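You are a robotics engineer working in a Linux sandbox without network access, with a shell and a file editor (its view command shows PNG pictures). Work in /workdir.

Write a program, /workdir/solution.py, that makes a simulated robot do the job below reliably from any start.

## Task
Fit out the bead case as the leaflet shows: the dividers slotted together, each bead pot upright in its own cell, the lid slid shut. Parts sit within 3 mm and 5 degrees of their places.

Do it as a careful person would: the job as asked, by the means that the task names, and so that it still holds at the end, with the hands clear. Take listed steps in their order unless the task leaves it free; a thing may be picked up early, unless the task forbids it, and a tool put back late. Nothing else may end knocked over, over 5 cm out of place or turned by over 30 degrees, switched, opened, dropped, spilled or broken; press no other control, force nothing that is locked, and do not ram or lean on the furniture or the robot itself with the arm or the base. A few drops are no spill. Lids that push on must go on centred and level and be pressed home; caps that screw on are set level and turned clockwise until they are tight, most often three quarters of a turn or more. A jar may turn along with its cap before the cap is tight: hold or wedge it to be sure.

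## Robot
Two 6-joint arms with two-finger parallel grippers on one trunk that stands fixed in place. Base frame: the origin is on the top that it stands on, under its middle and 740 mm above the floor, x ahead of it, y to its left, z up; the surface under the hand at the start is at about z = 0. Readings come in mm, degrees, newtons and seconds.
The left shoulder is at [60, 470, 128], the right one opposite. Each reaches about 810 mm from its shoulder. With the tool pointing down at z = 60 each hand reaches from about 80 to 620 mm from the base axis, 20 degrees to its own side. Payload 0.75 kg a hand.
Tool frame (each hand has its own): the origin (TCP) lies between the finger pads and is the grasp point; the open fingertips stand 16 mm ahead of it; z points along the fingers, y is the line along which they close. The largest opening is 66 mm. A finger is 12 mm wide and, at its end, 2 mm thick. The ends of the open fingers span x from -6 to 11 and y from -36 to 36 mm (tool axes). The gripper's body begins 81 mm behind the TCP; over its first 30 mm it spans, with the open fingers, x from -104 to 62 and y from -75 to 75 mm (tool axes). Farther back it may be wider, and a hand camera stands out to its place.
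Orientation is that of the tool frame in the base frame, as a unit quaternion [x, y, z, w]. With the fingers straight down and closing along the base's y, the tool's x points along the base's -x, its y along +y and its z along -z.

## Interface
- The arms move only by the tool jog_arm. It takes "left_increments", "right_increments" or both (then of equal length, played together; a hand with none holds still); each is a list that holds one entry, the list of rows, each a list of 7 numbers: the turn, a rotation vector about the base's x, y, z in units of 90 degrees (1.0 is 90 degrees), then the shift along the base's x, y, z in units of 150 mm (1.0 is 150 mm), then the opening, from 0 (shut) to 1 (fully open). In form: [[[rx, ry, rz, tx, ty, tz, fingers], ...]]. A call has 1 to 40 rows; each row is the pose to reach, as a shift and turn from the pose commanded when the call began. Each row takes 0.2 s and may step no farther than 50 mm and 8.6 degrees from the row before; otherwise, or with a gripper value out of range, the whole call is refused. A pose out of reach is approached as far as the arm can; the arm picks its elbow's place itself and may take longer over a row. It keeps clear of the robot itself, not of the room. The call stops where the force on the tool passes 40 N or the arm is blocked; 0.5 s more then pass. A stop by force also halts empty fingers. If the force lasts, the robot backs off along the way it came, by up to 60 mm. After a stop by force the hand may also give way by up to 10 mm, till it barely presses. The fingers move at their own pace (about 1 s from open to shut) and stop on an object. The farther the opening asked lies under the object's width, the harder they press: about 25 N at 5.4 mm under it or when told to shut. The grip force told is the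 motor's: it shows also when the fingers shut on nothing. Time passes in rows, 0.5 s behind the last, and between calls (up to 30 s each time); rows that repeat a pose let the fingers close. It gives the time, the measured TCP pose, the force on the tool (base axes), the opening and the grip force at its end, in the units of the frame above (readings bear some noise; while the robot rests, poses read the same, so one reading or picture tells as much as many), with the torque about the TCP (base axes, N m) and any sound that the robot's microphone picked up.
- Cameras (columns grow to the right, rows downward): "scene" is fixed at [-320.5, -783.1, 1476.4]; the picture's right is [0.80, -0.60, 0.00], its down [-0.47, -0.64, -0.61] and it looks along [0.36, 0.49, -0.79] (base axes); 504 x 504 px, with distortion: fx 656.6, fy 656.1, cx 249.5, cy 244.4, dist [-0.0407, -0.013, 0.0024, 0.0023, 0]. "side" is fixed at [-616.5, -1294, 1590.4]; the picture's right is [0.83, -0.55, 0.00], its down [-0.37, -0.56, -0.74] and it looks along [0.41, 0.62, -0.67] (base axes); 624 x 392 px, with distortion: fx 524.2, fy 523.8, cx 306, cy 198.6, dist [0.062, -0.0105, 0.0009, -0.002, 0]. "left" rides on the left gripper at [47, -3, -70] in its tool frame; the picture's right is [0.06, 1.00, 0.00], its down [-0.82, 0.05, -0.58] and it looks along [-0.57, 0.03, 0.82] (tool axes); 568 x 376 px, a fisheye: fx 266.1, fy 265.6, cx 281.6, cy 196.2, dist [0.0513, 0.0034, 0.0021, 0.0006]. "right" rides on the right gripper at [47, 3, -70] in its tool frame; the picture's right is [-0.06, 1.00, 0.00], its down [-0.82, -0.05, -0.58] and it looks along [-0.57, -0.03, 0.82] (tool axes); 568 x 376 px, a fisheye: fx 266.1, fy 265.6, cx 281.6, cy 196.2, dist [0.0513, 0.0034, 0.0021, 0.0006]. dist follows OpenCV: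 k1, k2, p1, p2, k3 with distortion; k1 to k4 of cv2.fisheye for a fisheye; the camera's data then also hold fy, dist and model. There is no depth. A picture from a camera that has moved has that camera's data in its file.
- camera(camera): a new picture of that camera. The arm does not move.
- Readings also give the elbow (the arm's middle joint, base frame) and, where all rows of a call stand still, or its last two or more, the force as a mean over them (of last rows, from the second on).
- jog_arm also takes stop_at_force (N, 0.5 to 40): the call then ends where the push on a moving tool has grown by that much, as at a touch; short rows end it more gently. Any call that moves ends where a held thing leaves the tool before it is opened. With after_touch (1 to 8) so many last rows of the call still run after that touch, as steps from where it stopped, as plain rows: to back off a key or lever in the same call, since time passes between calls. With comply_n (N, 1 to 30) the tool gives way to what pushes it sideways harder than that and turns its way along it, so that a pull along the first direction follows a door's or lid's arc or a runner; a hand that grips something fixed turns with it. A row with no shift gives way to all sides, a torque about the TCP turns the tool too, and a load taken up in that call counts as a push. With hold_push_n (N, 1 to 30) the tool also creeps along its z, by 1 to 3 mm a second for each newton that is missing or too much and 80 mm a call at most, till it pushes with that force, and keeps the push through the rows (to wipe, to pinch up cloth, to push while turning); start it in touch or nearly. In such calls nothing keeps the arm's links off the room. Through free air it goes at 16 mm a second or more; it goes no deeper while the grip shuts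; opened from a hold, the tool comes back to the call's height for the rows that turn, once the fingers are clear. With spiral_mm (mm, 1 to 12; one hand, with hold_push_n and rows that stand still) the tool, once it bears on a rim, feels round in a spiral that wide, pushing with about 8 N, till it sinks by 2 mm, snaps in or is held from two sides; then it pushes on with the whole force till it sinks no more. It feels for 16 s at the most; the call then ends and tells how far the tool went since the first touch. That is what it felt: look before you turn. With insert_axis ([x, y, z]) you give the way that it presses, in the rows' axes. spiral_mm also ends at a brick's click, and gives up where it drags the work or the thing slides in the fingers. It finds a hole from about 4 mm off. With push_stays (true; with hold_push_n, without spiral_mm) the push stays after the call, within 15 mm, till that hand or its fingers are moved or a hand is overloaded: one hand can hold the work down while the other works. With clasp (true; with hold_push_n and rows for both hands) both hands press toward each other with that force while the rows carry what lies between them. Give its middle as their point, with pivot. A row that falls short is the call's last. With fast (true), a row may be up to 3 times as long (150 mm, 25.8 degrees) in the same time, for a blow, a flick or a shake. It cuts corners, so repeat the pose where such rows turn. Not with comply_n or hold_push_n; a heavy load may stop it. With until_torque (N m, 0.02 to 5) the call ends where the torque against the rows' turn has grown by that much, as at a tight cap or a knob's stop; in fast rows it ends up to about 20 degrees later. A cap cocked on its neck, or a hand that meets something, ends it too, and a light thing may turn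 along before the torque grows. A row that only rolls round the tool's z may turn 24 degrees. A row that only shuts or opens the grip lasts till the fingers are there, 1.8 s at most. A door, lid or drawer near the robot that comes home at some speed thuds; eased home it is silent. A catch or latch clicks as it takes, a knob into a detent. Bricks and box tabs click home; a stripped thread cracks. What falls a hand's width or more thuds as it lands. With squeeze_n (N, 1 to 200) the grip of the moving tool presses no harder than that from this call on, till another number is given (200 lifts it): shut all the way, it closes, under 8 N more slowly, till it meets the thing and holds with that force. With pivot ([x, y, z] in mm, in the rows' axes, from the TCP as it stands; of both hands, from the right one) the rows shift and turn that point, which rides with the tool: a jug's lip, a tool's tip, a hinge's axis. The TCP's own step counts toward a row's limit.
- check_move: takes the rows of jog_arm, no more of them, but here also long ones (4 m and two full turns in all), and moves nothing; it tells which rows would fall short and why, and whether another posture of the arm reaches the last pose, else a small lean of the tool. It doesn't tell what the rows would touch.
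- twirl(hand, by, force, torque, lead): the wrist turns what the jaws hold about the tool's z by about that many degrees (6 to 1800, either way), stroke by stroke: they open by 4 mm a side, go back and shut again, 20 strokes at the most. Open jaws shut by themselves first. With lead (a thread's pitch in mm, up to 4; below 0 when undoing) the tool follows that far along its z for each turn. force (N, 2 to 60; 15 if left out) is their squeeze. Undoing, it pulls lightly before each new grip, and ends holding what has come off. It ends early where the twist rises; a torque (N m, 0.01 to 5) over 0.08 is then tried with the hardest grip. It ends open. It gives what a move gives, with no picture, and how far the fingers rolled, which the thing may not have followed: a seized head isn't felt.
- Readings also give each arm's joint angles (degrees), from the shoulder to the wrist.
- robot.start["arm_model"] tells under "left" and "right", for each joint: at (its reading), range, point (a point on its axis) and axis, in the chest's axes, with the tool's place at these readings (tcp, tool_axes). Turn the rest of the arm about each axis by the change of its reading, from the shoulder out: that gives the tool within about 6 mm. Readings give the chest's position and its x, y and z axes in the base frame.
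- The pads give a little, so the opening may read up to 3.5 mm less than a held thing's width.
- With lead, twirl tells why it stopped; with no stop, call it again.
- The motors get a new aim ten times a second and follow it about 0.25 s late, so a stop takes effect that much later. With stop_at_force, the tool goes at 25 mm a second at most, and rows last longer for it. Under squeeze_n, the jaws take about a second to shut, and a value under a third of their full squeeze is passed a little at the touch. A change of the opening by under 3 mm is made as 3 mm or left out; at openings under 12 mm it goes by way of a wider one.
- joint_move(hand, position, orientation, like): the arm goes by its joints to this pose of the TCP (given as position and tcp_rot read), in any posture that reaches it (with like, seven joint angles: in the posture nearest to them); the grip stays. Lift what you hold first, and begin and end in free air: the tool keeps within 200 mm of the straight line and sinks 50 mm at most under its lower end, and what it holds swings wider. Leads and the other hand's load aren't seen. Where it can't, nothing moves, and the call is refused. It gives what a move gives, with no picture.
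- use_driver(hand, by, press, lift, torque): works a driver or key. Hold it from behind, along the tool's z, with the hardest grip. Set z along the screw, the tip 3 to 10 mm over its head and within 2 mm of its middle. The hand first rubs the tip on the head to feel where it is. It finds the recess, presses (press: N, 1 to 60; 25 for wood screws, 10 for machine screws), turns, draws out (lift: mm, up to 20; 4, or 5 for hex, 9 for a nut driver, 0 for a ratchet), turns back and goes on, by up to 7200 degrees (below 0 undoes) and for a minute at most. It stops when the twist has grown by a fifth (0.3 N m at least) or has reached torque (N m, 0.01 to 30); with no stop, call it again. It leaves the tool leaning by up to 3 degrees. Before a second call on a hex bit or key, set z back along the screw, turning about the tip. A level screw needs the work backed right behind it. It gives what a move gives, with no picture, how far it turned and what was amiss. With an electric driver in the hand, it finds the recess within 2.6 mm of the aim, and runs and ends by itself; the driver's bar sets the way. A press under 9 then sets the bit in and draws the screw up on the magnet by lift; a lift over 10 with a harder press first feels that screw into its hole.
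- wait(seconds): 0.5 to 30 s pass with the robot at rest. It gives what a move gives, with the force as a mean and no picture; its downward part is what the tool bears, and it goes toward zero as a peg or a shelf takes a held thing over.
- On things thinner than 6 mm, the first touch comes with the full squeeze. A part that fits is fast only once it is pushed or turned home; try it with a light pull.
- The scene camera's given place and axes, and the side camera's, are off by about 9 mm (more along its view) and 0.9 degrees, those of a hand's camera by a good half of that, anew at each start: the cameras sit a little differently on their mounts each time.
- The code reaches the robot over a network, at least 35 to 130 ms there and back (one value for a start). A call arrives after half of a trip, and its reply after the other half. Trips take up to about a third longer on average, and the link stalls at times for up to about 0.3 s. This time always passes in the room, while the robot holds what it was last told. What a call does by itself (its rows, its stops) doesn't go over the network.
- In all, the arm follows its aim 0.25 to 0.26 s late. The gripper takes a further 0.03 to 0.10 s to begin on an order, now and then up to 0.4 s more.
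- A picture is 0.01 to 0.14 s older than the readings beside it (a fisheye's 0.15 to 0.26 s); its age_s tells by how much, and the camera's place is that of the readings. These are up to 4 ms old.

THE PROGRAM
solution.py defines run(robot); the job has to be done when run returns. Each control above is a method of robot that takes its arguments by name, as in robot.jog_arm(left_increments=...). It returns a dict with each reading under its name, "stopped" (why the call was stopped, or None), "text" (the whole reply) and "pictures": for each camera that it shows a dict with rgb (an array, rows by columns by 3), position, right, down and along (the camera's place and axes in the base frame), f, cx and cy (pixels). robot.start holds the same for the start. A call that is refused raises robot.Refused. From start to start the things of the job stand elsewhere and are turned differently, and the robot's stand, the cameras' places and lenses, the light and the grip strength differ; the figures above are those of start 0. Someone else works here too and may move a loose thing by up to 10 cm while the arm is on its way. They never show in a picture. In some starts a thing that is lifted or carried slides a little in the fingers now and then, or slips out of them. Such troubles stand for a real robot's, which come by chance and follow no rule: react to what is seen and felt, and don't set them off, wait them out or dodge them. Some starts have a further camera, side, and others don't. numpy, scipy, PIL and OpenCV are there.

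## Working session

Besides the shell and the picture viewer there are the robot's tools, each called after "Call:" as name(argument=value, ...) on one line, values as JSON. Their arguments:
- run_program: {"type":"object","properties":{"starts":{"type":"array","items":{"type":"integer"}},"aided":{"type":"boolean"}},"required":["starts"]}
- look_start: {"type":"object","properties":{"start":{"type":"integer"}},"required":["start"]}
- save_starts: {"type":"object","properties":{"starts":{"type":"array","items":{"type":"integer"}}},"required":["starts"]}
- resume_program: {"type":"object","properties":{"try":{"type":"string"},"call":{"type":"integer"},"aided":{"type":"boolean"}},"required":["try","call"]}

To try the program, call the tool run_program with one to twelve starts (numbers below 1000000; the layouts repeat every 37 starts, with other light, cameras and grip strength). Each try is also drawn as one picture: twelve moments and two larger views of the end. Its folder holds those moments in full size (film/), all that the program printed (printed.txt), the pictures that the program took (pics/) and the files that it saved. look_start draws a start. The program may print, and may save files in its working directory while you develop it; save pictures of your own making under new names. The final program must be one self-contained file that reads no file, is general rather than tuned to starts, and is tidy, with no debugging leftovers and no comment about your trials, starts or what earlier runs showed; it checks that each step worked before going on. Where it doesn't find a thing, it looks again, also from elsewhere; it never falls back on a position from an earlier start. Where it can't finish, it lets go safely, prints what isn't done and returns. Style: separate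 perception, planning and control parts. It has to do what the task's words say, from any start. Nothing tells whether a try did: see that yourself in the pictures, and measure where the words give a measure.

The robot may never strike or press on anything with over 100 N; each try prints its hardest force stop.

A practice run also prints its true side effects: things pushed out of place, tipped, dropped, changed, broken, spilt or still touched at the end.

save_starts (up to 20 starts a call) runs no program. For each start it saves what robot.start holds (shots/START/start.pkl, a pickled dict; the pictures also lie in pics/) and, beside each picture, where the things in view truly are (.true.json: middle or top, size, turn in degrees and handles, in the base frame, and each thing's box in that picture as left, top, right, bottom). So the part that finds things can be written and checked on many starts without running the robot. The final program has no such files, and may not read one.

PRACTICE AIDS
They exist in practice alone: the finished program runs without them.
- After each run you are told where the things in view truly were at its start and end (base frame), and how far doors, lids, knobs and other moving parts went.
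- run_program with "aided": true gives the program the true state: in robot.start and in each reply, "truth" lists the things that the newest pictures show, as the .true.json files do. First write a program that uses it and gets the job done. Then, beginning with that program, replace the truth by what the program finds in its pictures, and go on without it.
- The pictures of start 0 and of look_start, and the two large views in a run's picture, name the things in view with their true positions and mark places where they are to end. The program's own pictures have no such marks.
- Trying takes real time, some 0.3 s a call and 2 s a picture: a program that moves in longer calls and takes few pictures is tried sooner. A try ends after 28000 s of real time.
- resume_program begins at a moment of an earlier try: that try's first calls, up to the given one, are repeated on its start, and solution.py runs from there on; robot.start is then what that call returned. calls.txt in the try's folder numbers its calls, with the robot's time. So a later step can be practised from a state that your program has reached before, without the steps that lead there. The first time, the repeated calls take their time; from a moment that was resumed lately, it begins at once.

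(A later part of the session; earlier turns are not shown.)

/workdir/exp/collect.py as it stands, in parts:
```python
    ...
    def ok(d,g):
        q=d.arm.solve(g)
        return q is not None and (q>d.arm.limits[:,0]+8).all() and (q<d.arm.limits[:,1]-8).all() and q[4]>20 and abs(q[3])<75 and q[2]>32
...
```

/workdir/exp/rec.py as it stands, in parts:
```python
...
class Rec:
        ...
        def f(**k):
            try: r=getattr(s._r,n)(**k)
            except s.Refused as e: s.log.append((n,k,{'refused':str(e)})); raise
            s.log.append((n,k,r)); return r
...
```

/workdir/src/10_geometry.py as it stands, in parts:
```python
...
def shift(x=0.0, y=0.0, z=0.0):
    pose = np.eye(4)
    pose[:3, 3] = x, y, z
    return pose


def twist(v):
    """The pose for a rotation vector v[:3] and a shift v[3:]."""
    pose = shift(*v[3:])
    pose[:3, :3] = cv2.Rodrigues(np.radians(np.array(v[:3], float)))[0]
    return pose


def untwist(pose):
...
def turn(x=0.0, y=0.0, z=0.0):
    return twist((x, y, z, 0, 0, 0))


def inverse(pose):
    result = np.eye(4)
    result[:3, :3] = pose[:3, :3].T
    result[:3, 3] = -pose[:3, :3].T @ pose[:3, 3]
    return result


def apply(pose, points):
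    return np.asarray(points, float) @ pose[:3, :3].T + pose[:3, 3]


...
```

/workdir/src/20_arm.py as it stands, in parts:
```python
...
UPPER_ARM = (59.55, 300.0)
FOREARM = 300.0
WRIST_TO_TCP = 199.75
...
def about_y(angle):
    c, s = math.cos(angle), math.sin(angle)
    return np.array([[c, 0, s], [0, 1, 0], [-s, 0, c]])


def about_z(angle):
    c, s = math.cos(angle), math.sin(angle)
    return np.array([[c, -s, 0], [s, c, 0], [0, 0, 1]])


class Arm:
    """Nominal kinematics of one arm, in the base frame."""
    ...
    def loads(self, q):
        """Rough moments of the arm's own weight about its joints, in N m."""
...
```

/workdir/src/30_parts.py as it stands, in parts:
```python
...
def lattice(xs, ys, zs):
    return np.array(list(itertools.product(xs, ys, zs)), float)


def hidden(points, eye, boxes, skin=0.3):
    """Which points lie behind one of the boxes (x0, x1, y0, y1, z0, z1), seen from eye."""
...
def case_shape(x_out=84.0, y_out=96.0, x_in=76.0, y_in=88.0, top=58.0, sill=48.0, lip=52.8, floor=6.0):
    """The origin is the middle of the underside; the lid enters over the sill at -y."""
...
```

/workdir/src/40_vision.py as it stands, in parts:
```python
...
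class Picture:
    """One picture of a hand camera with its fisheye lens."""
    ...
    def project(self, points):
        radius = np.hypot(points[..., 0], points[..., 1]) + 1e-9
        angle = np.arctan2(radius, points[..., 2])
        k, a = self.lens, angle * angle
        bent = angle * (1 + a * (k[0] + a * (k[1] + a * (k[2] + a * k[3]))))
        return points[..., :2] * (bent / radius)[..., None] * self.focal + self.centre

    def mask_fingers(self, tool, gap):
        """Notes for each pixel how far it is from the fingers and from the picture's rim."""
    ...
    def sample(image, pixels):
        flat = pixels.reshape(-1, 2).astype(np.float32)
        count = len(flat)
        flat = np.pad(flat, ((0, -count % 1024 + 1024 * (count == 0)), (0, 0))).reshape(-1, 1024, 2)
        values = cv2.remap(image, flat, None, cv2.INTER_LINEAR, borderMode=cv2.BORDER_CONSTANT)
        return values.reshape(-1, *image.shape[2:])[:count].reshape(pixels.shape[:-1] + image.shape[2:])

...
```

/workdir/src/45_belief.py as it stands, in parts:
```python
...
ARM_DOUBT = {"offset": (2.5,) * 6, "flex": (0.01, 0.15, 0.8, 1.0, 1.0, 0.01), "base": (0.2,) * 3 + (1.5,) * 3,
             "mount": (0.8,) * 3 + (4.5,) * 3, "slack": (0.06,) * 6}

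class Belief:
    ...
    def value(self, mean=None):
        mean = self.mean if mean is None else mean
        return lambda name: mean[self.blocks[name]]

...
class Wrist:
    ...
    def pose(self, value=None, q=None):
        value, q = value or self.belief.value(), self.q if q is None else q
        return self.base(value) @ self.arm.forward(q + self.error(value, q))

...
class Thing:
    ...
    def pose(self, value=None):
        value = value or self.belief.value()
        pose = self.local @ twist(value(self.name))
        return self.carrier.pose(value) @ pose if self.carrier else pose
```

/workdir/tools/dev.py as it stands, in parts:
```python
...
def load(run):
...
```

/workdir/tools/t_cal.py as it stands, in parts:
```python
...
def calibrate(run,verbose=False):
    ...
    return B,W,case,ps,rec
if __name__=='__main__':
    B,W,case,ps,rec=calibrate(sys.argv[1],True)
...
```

View /workdir/view/a.png

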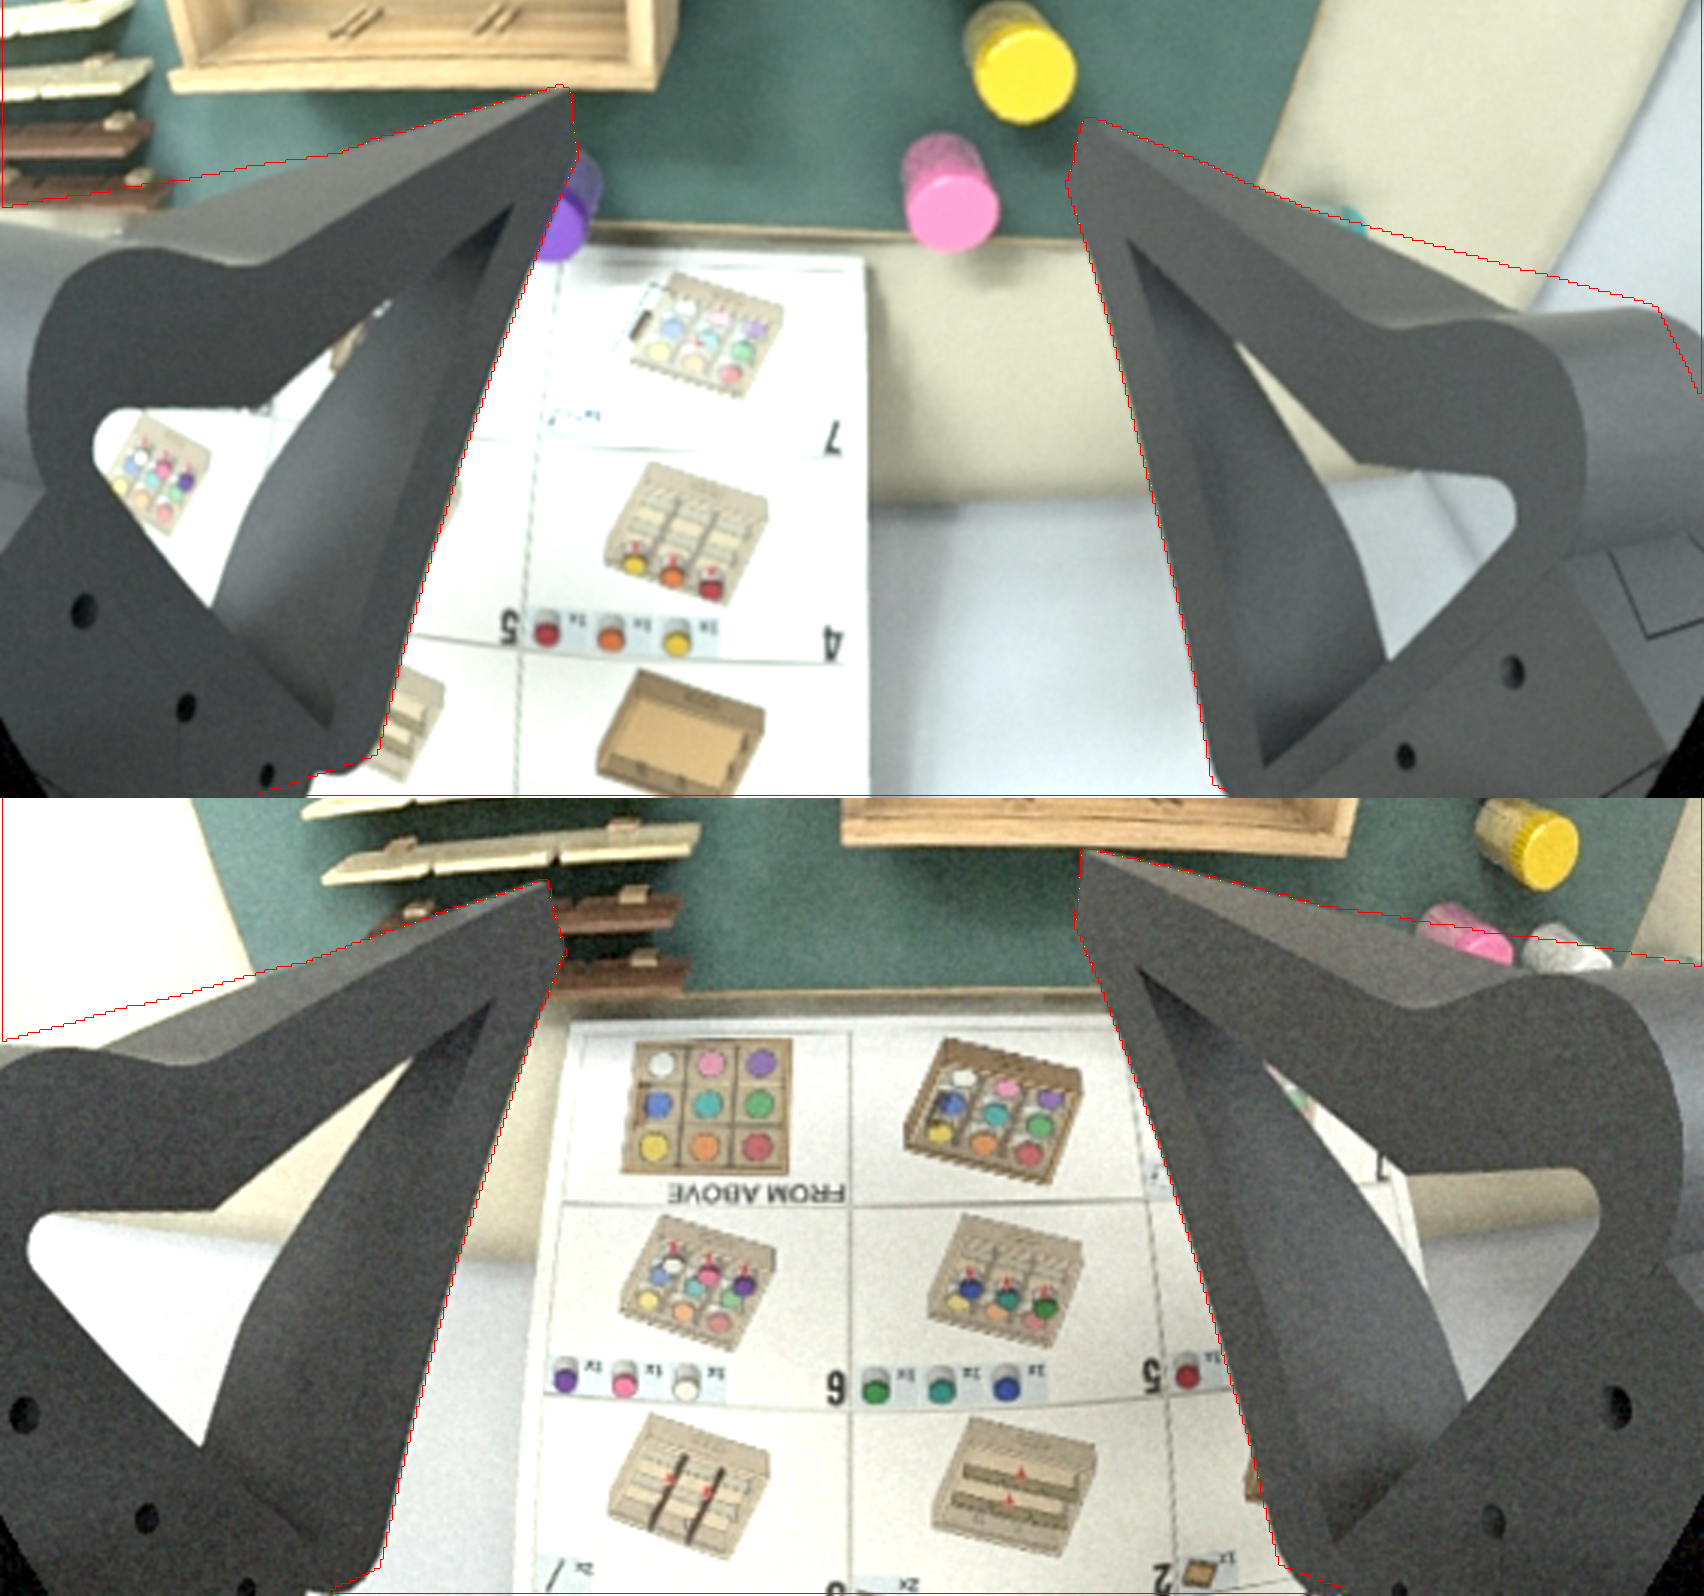

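```bash
cd /workdir && sed -i 's/"mount": (0.8,) \* 3 + (4.5,) \* 3/"mount": (0.6,) * 3 + (4.5, 4.5, 7.0)/' src/45_belief.py && cat > tools/t_fits.py <<'E'
exec(open('/workdir/tools/t_cal.py').read().split("if __name__")[0])
out={}
for run in sorted(glob.glob('runs/012_start*'))+sorted(glob.glob('runs/008_start*')):
    try: B,W,case,ps,rec=calibrate(run)
    except Exception as e: print(run,'fail',repr(e)); continue
    out[run]=dict(case=case.pose(),rec=[dict(side=p['side'],q=p['q'][p['side']],call=p['call'],finger=len(n)==1,pose=f.pose,W=f.weight,b=f.pull,quality=f.quality,count=f.count) for p,_,n,f in rec])
    print(run,len(rec),np.round([f.quality for *_,f in rec],1).mean(),B.value()(('left','base'))[3:],B.value()(('right','base'))[3:],flush=True)
pickle.dump(out,open('view/fits.pkl','wb'))
E
time python3 tools/t_fits.py
```

```text
runs/012_start0 2 0.8 [0. 0. 0.] [0. 0. 0.]
runs/012_start13 24 0.5708333333333333 [ 1.63 -0.07 -1.28] [-1.7  -0.08  0.96]
runs/012_start16 27 0.6777777777777779 [-0.07 -2.21 -0.94] [-0.06  2.28 -2.88]
runs/012_start2 26 0.6769230769230768 [ 0.06 -3.87 -2.59] [-0.09  3.78 -0.83]
runs/012_start22 20 0.635 [-0.46 -0.17  1.95] [-0.05  0.35 -0.98]
runs/012_start27 29 0.7000000000000002 [-0.03  2.48 -0.13] [-0.08 -2.48 -2.46]
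runs/012_start32 25 0.536 [0.14 2.9  0.93] [-0.28 -2.82  1.11]
runs/012_start34 26 0.5384615384615384 [-0.51 -0.2   2.64] [0.   0.21 1.52]
runs/012_start35 24 0.5958333333333333 [-0.06 -4.2   0.82] [-0.32  4.27  2.18]
runs/012_start4 27 0.6 [-0.38  2.63  3.69] [ 0.23 -2.56 -0.6 ]
runs/012_start6 26 0.6230769230769231 [-0.17  0.17 -0.48] [-0.   -0.14 -1.35]
runs/012_start9 27 0.5444444444444445 [ 0.33 -0.54 -2.55] [-0.35  0.27  0.34]
runs/008_start0 74 0.7027027027027027 [ 0.04  1.83 -2.76] [-0.04 -1.9  -2.08]
runs/008_start3 74 0.6864864864864866 [-0.05 -0.01 -2.3 ] [ 0.09  0.06 -1.51]
runs/008_start8 74 0.7351351351351351 [-0.03 -1.66 -1.83] [ 0.    1.67 -1.14]
real	3m17.758s
user	4m24.080s
sys	0m8.375s
```

```bash
cd /workdir && cat > tools/t_model.py <<'E'
exec(open('/workdir/tools/dev.py').read())
D=pickle.load(open('view/fits.pkl','rb')); st=pickle.load(open('shots/0/start.pkl','rb')); arms={h:Arm(h,st) for h in('left','right')}
def fk(arm,q,L,tw):
    a=np.radians(q); s=arm.sign
    X=lambda d:turn(x=d)[:3,:3] if d else np.eye(3)
    up=about_z(s*a[0])@X(tw[0])@about_y(a[1]); fore=up@X(tw[1])@about_y(a[2])
    el=arm.shoulder+up@(UPPER_ARM[0]+L[0],L[4],UPPER_ARM[1]+L[1]); wr=el+(FOREARM+L[2])*fore[:,2]
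    t=np.eye(4); t[:3,:3]=fore@X(tw[2])@about_z(s*a[3])@X(tw[3])@about_y(a[4])@X(tw[4])@about_z(s*a[5]); t[:3,3]=wr+(WRIST_TO_TCP+L[3])*t[:3,2]; return t
PRI=dict(off=(2.5,)*6,flex=(.01,.15,.8,1,1,.01),base=(.2,)*3+(1.5,)*3,mount=(.6,)*3+(4.5,4.5,7),L=(2,)*6,gain=(.01,)*6,tw=(.3,)*6,sgn=(.3,)*6,dirn=(.2,)*6,sin=(.5,)*6,cos=(.5,)*6)
def solve(run,terms,slack=.04,pri={}):
    d=D[run]; keys=[(h,k) for h in arms for k in terms]; n=6*len(keys)+3
    sig=np.r_[np.concatenate([{**PRI,**pri}[k] for h,k in keys]),3,10,10]; ix={k:slice(6*i,6*i+6) for i,k in enumerate(keys)}
    def pose(x,r,dq=0):
        h=r['side']; g=lambda k:x[ix[h,k]] if k in terms else np.zeros(6); m=twist(CAMERA_MOUNT[h])@twist(g('mount'))
        if r['finger']: return inverse(m)
        arm=arms[h]; q=r['q']; ld=r['ld']
        qt=q+dq+g('off')+g('flex')*ld+g('gain')*(q-(0,0,70,0,90,0))+g('sgn')*np.tanh(ld/.05)+g('sin')*np.sin(np.radians(q))+g('cos')*np.cos(np.radians(q))
        c=shift(*arm.shoulder)@twist(g('base'))@shift(*-arm.shoulder)@fk(arm,qt,g('L'),g('tw'))@m
        return inverse(c)@d['case']@twist((0,0,x[-3],x[-2],x[-1],0))
    R=[r for r in d['rec'] if r['count']>150 or r['finger']][:50]
    for r in R: r['ld']=arms[r['side']].loads(r['q'])
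    x=np.zeros(n)
    for it in range(3):
        H=np.diag(1/sig**2); b=-x/sig**2; chi=[]; ev=0; res=[]
        for r in R:
            p=pose(x,r); ip=inverse(p); J=np.zeros((6,n))
            for j in range(n):
                if j<n-3 and keys[j//6][0]!=r['side']: continue
                y=x.copy(); y[j]+=1e-4; J[:,j]=untwist(ip@pose(y,r))/1e-4
            Js=np.array([untwist(ip@pose(x,r,e*1e-3))/1e-3 for e in np.eye(6)]).T
            C=np.linalg.inv(r['W']+1e-6*np.eye(6)); e=C@r['b']-untwist(inverse(r['pose'])@p); C=C+Js@Js.T*slack**2; Wm=np.linalg.inv(C)
            H+=J.T@Wm@J; b+=J.T@Wm@e; chi.append(e@Wm@e); ev+=np.linalg.slogdet(C)[1]; res.append(e)
        x=x+np.linalg.solve(H,b)
    nll=sum(chi)+((x/sig)**2).sum()+np.linalg.slogdet(H)[1]+2*np.log(sig).sum()+ev
    return nll,np.mean(chi),{k:x[ix[k]] for k in keys},np.sqrt(np.mean(np.square(res),0))
if __name__=='__main__':
    runs=[r for r in D if len(D[r]['rec'])>10]
    runs=runs[:4]+runs[-3:]
    B=['off','flex','base','mount']
    for extra in([],['L'],['gain'],['tw'],['sgn'],['sin','cos']):
        o=[solve(r,B+extra) for r in runs]
        print(extra,'nll',np.round([a[0] for a in o]),'chi',np.round([a[1] for a in o],1),flush=True)
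E
time OMP_NUM_THREADS=1 python3 tools/t_model.py
```

```text
[] nll [ 415.  117.   82.   87. -360. -385. -426.] chi [21.9  9.1  7.9  6.5  4.1  3.9  3.4]
['L'] nll [ 320.  105.   68.   80. -357. -387. -440.] chi [16.5  8.   6.8  5.5  3.8  3.4  2.7]
['gain'] nll [ 414.  115.   75.  102. -340. -374. -407.] chi [20.8  8.   6.7  6.   3.8  3.3  3. ]
['tw'] nll [ 227.  106.   77.   80. -346. -371. -408.] chi [11.9  7.6  6.5  5.2  3.9  3.7  3.2]
['sgn'] nll [ 359.  127.   81.   90. -347. -374. -412.] chi [19.3  9.1  7.5  6.3  4.   3.8  3.4]
['sin', 'cos'] nll [ 395.  109.   78.  105. -331. -369. -398.] chi [19.1  7.2  6.4  5.8  3.7  3.1  2.9]
real	1m23.972s
user	1m23.024s
sys	0m0.203s
```

```bash
cd /workdir && OMP_NUM_THREADS=1 python3 tools/t_cal.py runs/012_start13 6 | cut -c1-150; grep -v '^{' runs/012_start13/printed.txt | head
```

```text
right fingers q 0.87 [-0.2  -0.16  0.21  3.32 -2.65  0.03]
left fingers q 0.84 [-0.14  0.45  0.34 -3.18 -0.44  8.52]
8 right over q 0.66 n 342 t 0.72 [-0.46 -0.58 -1.44 12.76 -6.93  1.99] [ 4.83  3.22  4.76 31.46 31.86 32.49] 
10 right cal q 0.74 n 439 t 0.66 [-0.48  0.76  0.28 -9.83  1.09 -2.06] [0.7  0.84 0.36 4.56 5.41 6.23] 
13 right cal q 0.74 n 428 t 0.29 [ 0.86  0.57  0.24 -5.02  3.15  0.6 ] [0.3  0.34 0.15 1.64 1.07 1.03] 
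15 right cal q 0.69 n 455 t 0.43 [-0.63 -0.14  0.17  0.5  -3.32 -1.39] [0.24 0.28 0.14 1.37 0.9  0.88] 
17 right cal q 0.44 n 374 t 0.75 [ 0.68  0.11 -0.02  1.23  4.62  0.54] [0.28 0.22 0.15 1.18 1.24 1.1 ] 
19 right cal q 0.35 n 437 t 0.32 [ 0.05  0.07  0.08 -1.29  0.75 -0.16] [0.17 0.16 0.11 0.8  0.85 0.89] 
21 right cal q 0.69 n 467 t 0.45 [-0.23 -0.16  0.11 -1.98 -2.44 -0.39] [0.16 0.2  0.13 0.97 0.85 1.36] 
23 right cal q 0.74 n 579 t 0.51 [ 0.14 -0.21  0.28 -1.46 -3.58  0.14] [0.19 0.16 0.11 0.91 0.89 0.87] 
26 right rack q 0.67 n 144 t 0.10 [ 0.26 -0.15 -0.07  1.94  2.13  2.04] [0.13 0.17 0.1  1.67 0.89 1.01] 
28 right rack q 0.67 n 221 t 0.10 [ 0.1  -0.08  0.    0.26  1.07  0.98] [0.12 0.15 0.1  1.06 0.77 0.9 ] 
30 right rack q 0.64 n 334 t 0.45 [-0.13  0.23  0.04 -1.58  0.05 -1.18] [0.12 0.13 0.09 0.83 0.69 1.21] 
32 right rack q 0.76 n 205 t 0.10 [-0.06  0.24  0.   -1.35 -0.27 -1.23] [0.14 0.14 0.1  0.97 0.69 1.21] 
36 left over q 0.67 n 276 t 0.43 [  0.53  -0.16  -0.69 -34.83   3.52  -2.6 ] [ 4.65  3.68  3.64 33.63 32.89 39.09] 
39 left cal q 0.43 n 321 t 0.18 [ 1.53 -1.16  0.85  3.93 -1.72  2.32] [0.62 0.69 0.41 3.22 3.4  2.49] 
41 left cal q 0.35 n 391 t 0.24 [-0.11 -0.59  0.25  2.85  0.63  1.09] [0.27 0.26 0.17 1.07 1.06 1.06] 
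43 left cal q 0.42 n 414 t 0.24 [-0.55 -0.14 -0.21 -0.82 -0.09 -1.78] [0.33 0.3  0.14 1.47 1.2  2.41] 
46 left cal q 0.32 n 469 t 0.27 [ 0.11  0.19  0.09 -1.39  0.86 -0.92] [0.22 0.2  0.12 0.9  0.83 1.  ] 
48 left cal q 0.27 n 443 t 0.31 [-0.48 -0.16  0.33  0.65 -1.46  2.68] [0.17 0.21 0.13 0.99 0.75 0.95] REJ
50 left cal q 0.43 n 394 t 0.33 [-0.71 -0.03  0.42 -0.08 -2.72  2.57] [0.21 0.23 0.17 1.34 1.08 0.96] 
52 left cal q 0.34 n 337 t 0.23 [ 0.32 -0.02  0.11  1.57  2.17 -1.49] [0.15 0.15 0.12 0.83 0.75 0.87] 
54 left survey q 0.26 n 30 t 0.04 [ 0.01 -0.    0.01  0.4   0.12 -0.12] [0.18 0.21 0.1  1.91 1.34 1.5 ] REJ
56 left survey q 0.37 n 39 t 0.10 [-0.05 -0.01  0.06  0.11  1.3   0.26] [0.13 0.17 0.11 1.26 0.94 1.  ] REJ
58 left survey q 0.42 n 522 t 0.34 [-0.33 -0.23  0.04  2.96 -2.57  0.97] [0.16 0.12 0.11 0.78 0.84 0.8 ] 
60 left survey q 0.78 n 206 t 0.12 [-0.01  0.1  -0.05 -1.81 -0.36 -0.43] [0.14 0.14 0.1  1.16 0.83 1.39] 
62 left survey q 0.33 n 154 t 0.08 [-0.02  0.06  0.   -0.19 -0.06 -0.28] [0.15 0.21 0.1  1.43 0.95 1.42] 
66 left close blue bead pot q 0.01 n 9 t 0.02 [-0.01 -0.01  0.01  0.16  0.    0.13] [0.18 0.14 0.11 0.82 1.23 1.25] REJ
80 left close orange bead pot q 0.86 n 40 t 0.04 [-0.02 -0.14  0.14  2.03  1.21  0.22] [0.19 0.14 0.11 0.88 1.22 1.5 ] REJ
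left offset [-1.54 -1.4   1.35  0.55  0.45  2.34]
left flex [ 0.    0.06 -0.2   0.72 -2.7   0.  ]
left base [ 0.07  0.09  0.01  1.63 -0.07 -1.28]
left mount [-0.12  0.41  0.33 -3.13 -0.45  8.46]
left slack [-0. -0. -0. -0.  0.  0.]
right offset [-0.1   1.33  0.08  1.38 -0.7  -1.  ]
right flex [ 0.   -0.07 -0.23  1.19 -1.1   0.  ]
right base [-0.17 -0.18  0.   -1.7  -0.08  0.96]
right mount [-0.09 -0.03  0.26  3.18 -2.52 -0.32]
right slack [-0. -0. -0. -0. -0.  0.]
[  0.02  -0.    -0.1  308.07  -3.    12.  ]
```

View /workdir/view/a.png

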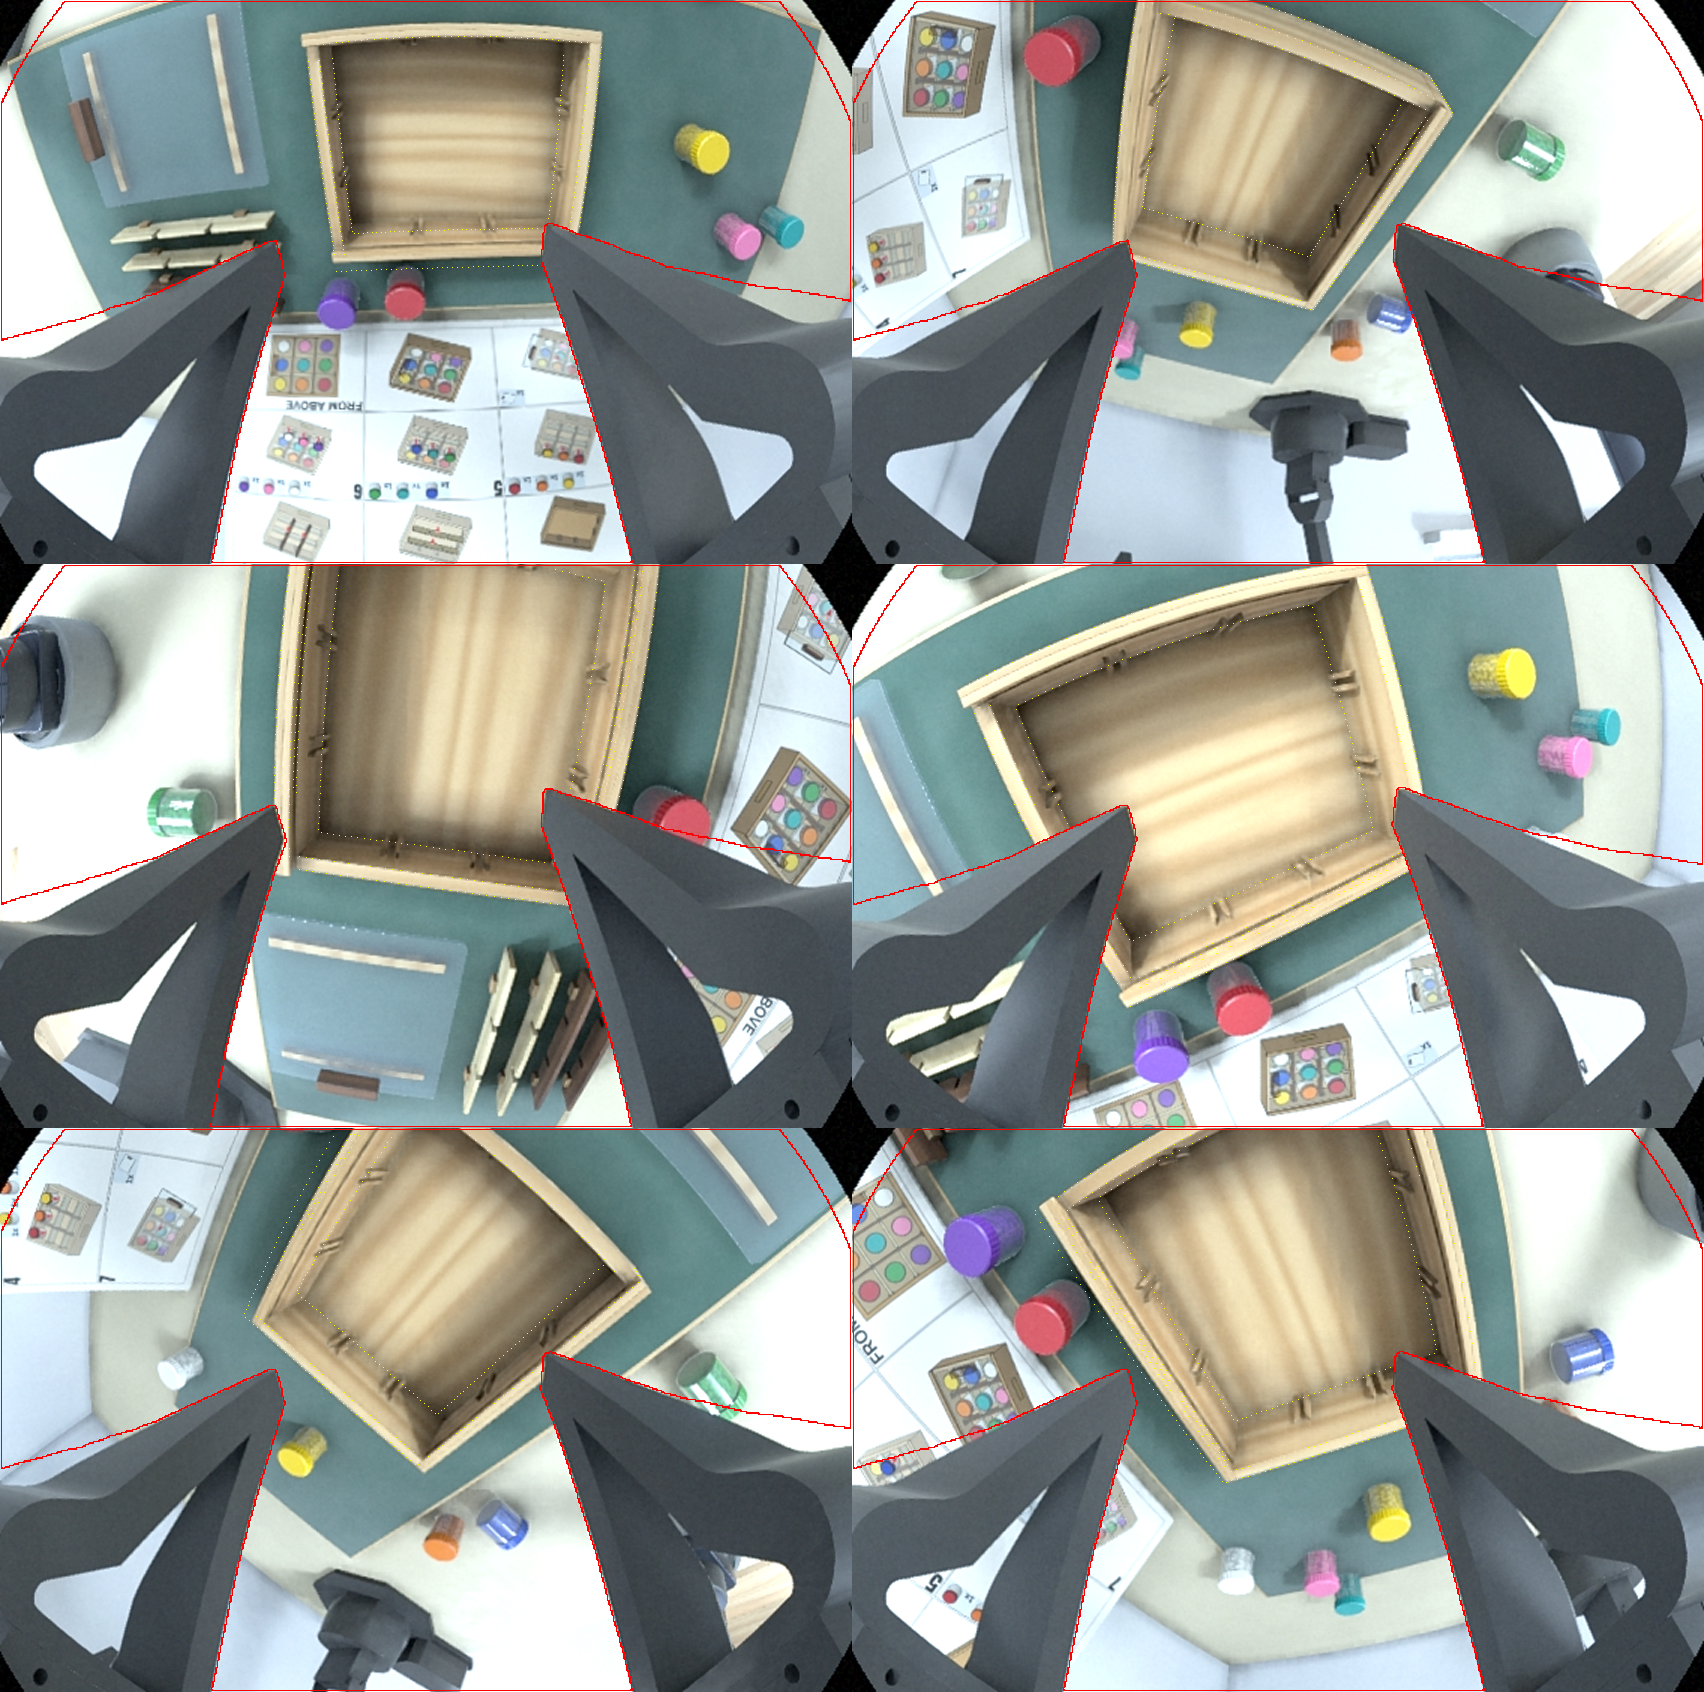

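```bash
cd /workdir && cat > tools/t_col.py <<'E'
exec(open('/workdir/tools/dev.py').read())
D=pickle.load(open('view/fits.pkl','rb')); rows=[]
for run in [r for r in D if '012' in r and len(D[r]['rec'])>10]:
    start,arms,ps=load(run); fits={r['call']:r for r in D[run]['rec'] if not r['finger'] and r['quality']>.55 and r['count']>200}
    case=[t for t in start['truth'] if 'case' in t['name']][0]; c=np.array([*case['centre'][:2],12])
    fing={r['side']:r['pose'] for r in D[run]['rec'] if r['finger']}
    for p in ps:
        if p['call'] not in fits: continue
        pic=Picture(p['data']); pic.mask_fingers(fing[p['side']],66); M=fits[p['call']]['pose']; eye=inverse(M)[:3,3]; cs=case_shape()
        def add(name,P):
            P=np.reshape(P,(-1,3)); Pc=apply(M,P); px=pic.project(Pc); ok=(pic.sample(pic.room,px)>4)&(Pc[:,2]>20)&~hidden(P,eye,cs.boxes)
            if ok.mean()>.3: rows.append((run,p['side'],p['call'],name,np.median(pic.sample(pic.rgb,px[ok]),0),pic.sample(pic.rgb,px[ok])))
        add('rim',[*lattice((-80,80),np.linspace(-80,80,9),(58,)),*lattice(np.linspace(-70,70,9),(92,),(58,))]); add('floor',lattice((-60,-30,0,30,60),(-70,-35,0,35,70),(6,)))
        add('board',[*lattice((-115,115),np.linspace(-100,100,9),(0,)),*lattice(np.linspace(-70,70,9),(-120,120),(0,))]); add('table',lattice((-165,-190),np.linspace(-150,150,9),(-12,))); add('table2',lattice(np.linspace(-100,100,9),(420,450),(-12,)))
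        add('pale',lattice((62,94),np.r_[-305:-280:5,-262:-228:5,-205:-180:5],(27.5,))); add('dark',lattice((126,158),np.linspace(-305,-185,12),(27.5,))); add('handle',lattice(np.linspace(-62,-34,5),(-325,),(30,)))
        for t in p['truth']:
            if 'pot' in t['name']:
                o=np.array(t['centre'])-c
                if t['tilt']==0: add(t['name'].split()[0],o+lattice((-6,0,6),(-6,0,6),(20,)))
                else: add(t['name'].split()[0]+'_l',o+lattice((-6,0,6),(-6,0,6),(0,)))
pickle.dump(rows,open('view/cols.pkl','wb'))
E
python3 tools/t_col.py; cat > tools/t_col2.py <<'E'
import pickle,numpy as np,collections,cv2
np.set_printoptions(precision=2,suppress=True,linewidth=180)
rows=pickle.load(open('view/cols.pkl','rb'))
rim={(r,c):m for r,s,c,n,m,_ in rows if n=='rim'}; brd={(r,c):m for r,s,c,n,m,_ in rows if n=='board'}
by=collections.defaultdict(list)
for r,s,c,n,m,_ in rows:
    if n=='rim': by[r,s].append(np.r_[m,brd.get((r,c),m*np.nan)])
for k,v in by.items(): v=np.array(v); print(k,np.nanmedian(v,0).round(),'sd',np.nanstd(np.log(v[:,[0,2,1]]/np.c_[v[:,[1,1]],np.ones(len(v))]),0))
ref=np.array([170,135,90.]); G=collections.defaultdict(list)
for r,s,c,n,m,_ in rows:
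    if (r,c) in rim: G[n].append(m*ref/rim[r,c])
for n,v in sorted(G.items()):
    v=np.array(v); ch=v/v.sum(1,keepdims=True); f=np.c_[ch[:,0]-ch[:,1],(ch[:,0]+ch[:,1])/2-ch[:,2],np.log(v.mean(1))]
    print('%-9s'%n,len(v),np.median(v,0).round(),np.median(f,0),np.percentile(f,5,0),np.percentile(f,95,0))
E
python3 tools/t_col2.py
```

```text
('runs/012_start13', 'right') [156. 144. 113.  45.  71.  70.] sd [0.02 0.05 0.42]
('runs/012_start13', 'left') [175. 153. 120.  38.  56.  53.] sd [0.   0.   0.01]
('runs/012_start16', 'right') [165. 156. 124.  40.  57.  54.] sd [0.06 0.07 0.39]
('runs/012_start16', 'left') [182. 157. 118.  51.  72.  66.] sd [0.01 0.02 0.03]
('runs/012_start2', 'right') [150. 128.  92.  49.  51.  43.] sd [0.02 0.02 0.11]
('runs/012_start2', 'left') [135. 118.  85.  37.  57.  53.] sd [0.04 0.03 0.41]
('runs/012_start22', 'right') [194. 172. 128.  62.  83.  76.] sd [0.02 0.02 0.14]
('runs/012_start27', 'right') [119. 107.  81.  34.  51.  48.] sd [0.01 0.01 0.09]
('runs/012_start27', 'left') [158. 143. 107.  41.  64.  57.] sd [0.01 0.02 0.07]
('runs/012_start32', 'right') [117.  96.  63.  45.  61.  58.] sd [0.03 0.06 0.12]
('runs/012_start32', 'left') [166. 151. 118.  36.  55.  52.] sd [0.05 0.07 0.59]
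('runs/012_start34', 'right') [166. 143. 101.  nan  nan  nan] sd [0. 0. 0.]
('runs/012_start34', 'left') [123. 106.  77.  46.  66.  60.] sd [0.07 0.06 0.61]
('runs/012_start35', 'left') [158. 139. 106.  41.  54.  44.] sd [0.03 0.02 0.13]
('runs/012_start4', 'right') [175. 158. 114.  55.  79.  67.] sd [0.02 0.03 0.1 ]
('runs/012_start4', 'left') [201. 148.  96.  75.  84.  64.] sd [0.05 0.04 0.49]
('runs/012_start6', 'right') [152. 128.  92.  50.  67.  54.] sd [0.01 0.02 0.06]
('runs/012_start6', 'left') [55. 45. 34. 42. 63. 57.] sd [0.04 0.14 0.06]
('runs/012_start9', 'right') [146. 131. 101.  50.  66.  59.] sd [0.05 0.04 0.58]
('runs/012_start9', 'left') [148. 144. 111.  44.  72.  68.] sd [0. 0. 0.]
blue      35 [ 69.  95. 154.] [-0.07 -0.27  4.73] [-0.12 -0.37  4.19] [-0.02 -0.1   5.41]
blue_l    29 [ 86.  97. 142.] [-0.03 -0.13  4.68] [-0.05 -0.2   4.48] [-0.01 -0.08  5.18]
board     93 [50. 63. 51.] [-0.09  0.03  4.01] [-0.12 -0.    3.54] [-0.    0.1   4.48]
dark      69 [80. 59. 45.] [0.11 0.13 4.12] [0.05 0.09 3.86] [0.14 0.17 4.34]
floor     131 [122.  92.  58.] [0.11 0.18 4.51] [0.08 0.16 4.39] [0.12 0.2  5.61]
green     48 [ 45. 109.  48.] [-0.32  0.14  4.21] [-0.37  0.11  3.93] [-0.19  0.16  4.67]
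green_l   22 [ 82. 108.  82.] [-0.12  0.07  4.55] [-0.17  0.03  4.3 ] [-0.01  0.1   5.35]
handle    53 [89. 82. 67.] [0.04 0.08 4.4 ] [-0.02  0.03  3.96] [0.14 0.17 5.27]
orange    49 [186.  94.  41.] [0.29 0.31 4.68] [0.23 0.24 4.36] [0.33 0.34 5.43]
orange_l  15 [156.  94.  58.] [0.2  0.21 4.65] [0.13 0.15 4.32] [0.25 0.25 5.28]
pale      73 [174. 154. 113.] [0.04 0.12 4.99] [-0.05  0.09  3.9 ] [0.06 0.14 5.23]
pink      43 [178.  83. 106.] [0.26 0.07 4.81] [0.22 0.05 4.66] [0.29 0.08 5.97]
pink_l    18 [112.  67.  73.] [0.19 0.06 4.43] [0.17 0.04 4.28] [0.22 0.08 4.8 ]
purple    79 [ 82.  45. 110.] [ 0.16 -0.19  4.37] [ 0.13 -0.23  4.14] [ 0.2  -0.14  5.54]
red       96 [141.  39.  39.] [0.47 0.23 4.29] [0.43 0.21 4.11] [0.52 0.26 5.36]
rim       131 [170. 135.  90.] [0.09 0.16 4.88] [0.09 0.16 4.88] [0.09 0.16 4.88]
table     97 [197. 179. 145.] [0.03 0.08 5.16] [0.   0.04 4.83] [0.05 0.1  5.6 ]
table2    85 [136. 126.  96.] [0.03 0.09 4.78] [0.   0.06 4.61] [0.08 0.13 5.99]
teal      36 [ 39. 108.  97.] [-0.3  -0.1   4.39] [-0.35 -0.16  4.24] [-0.23 -0.04  5.54]
teal_l    31 [56. 81. 70.] [-0.11 -0.    4.24] [-0.17 -0.05  3.95] [-0.08  0.04  4.81]
white     56 [176. 170. 151.] [0.02 0.05 5.11] [-0.    0.02  4.96] [0.02 0.06 5.3 ]
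white_l   12 [123. 116. 101.] [0.01 0.05 4.73] [-0.01  0.01  4.59] [0.04 0.1  5.76]
yellow    51 [169. 132.  31.] [0.11 0.37 4.72] [0.07 0.31 4.56] [0.13 0.41 5.94]
yellow_l  16 [115.  96.  49.] [0.07 0.22 4.46] [0.04 0.16 4.37] [0.09 0.24 5.21]/workdir/tools/t_col2.py:8: RuntimeWarning: All-NaN slice encountered
  for k,v in by.items(): v=np.array(v); print(k,np.nanmedian(v,0).round(),'sd',np.nanstd(np.log(v[:,[0,2,1]]/np.c_[v[:,[1,1]],np.ones(len(v))]),0))
```

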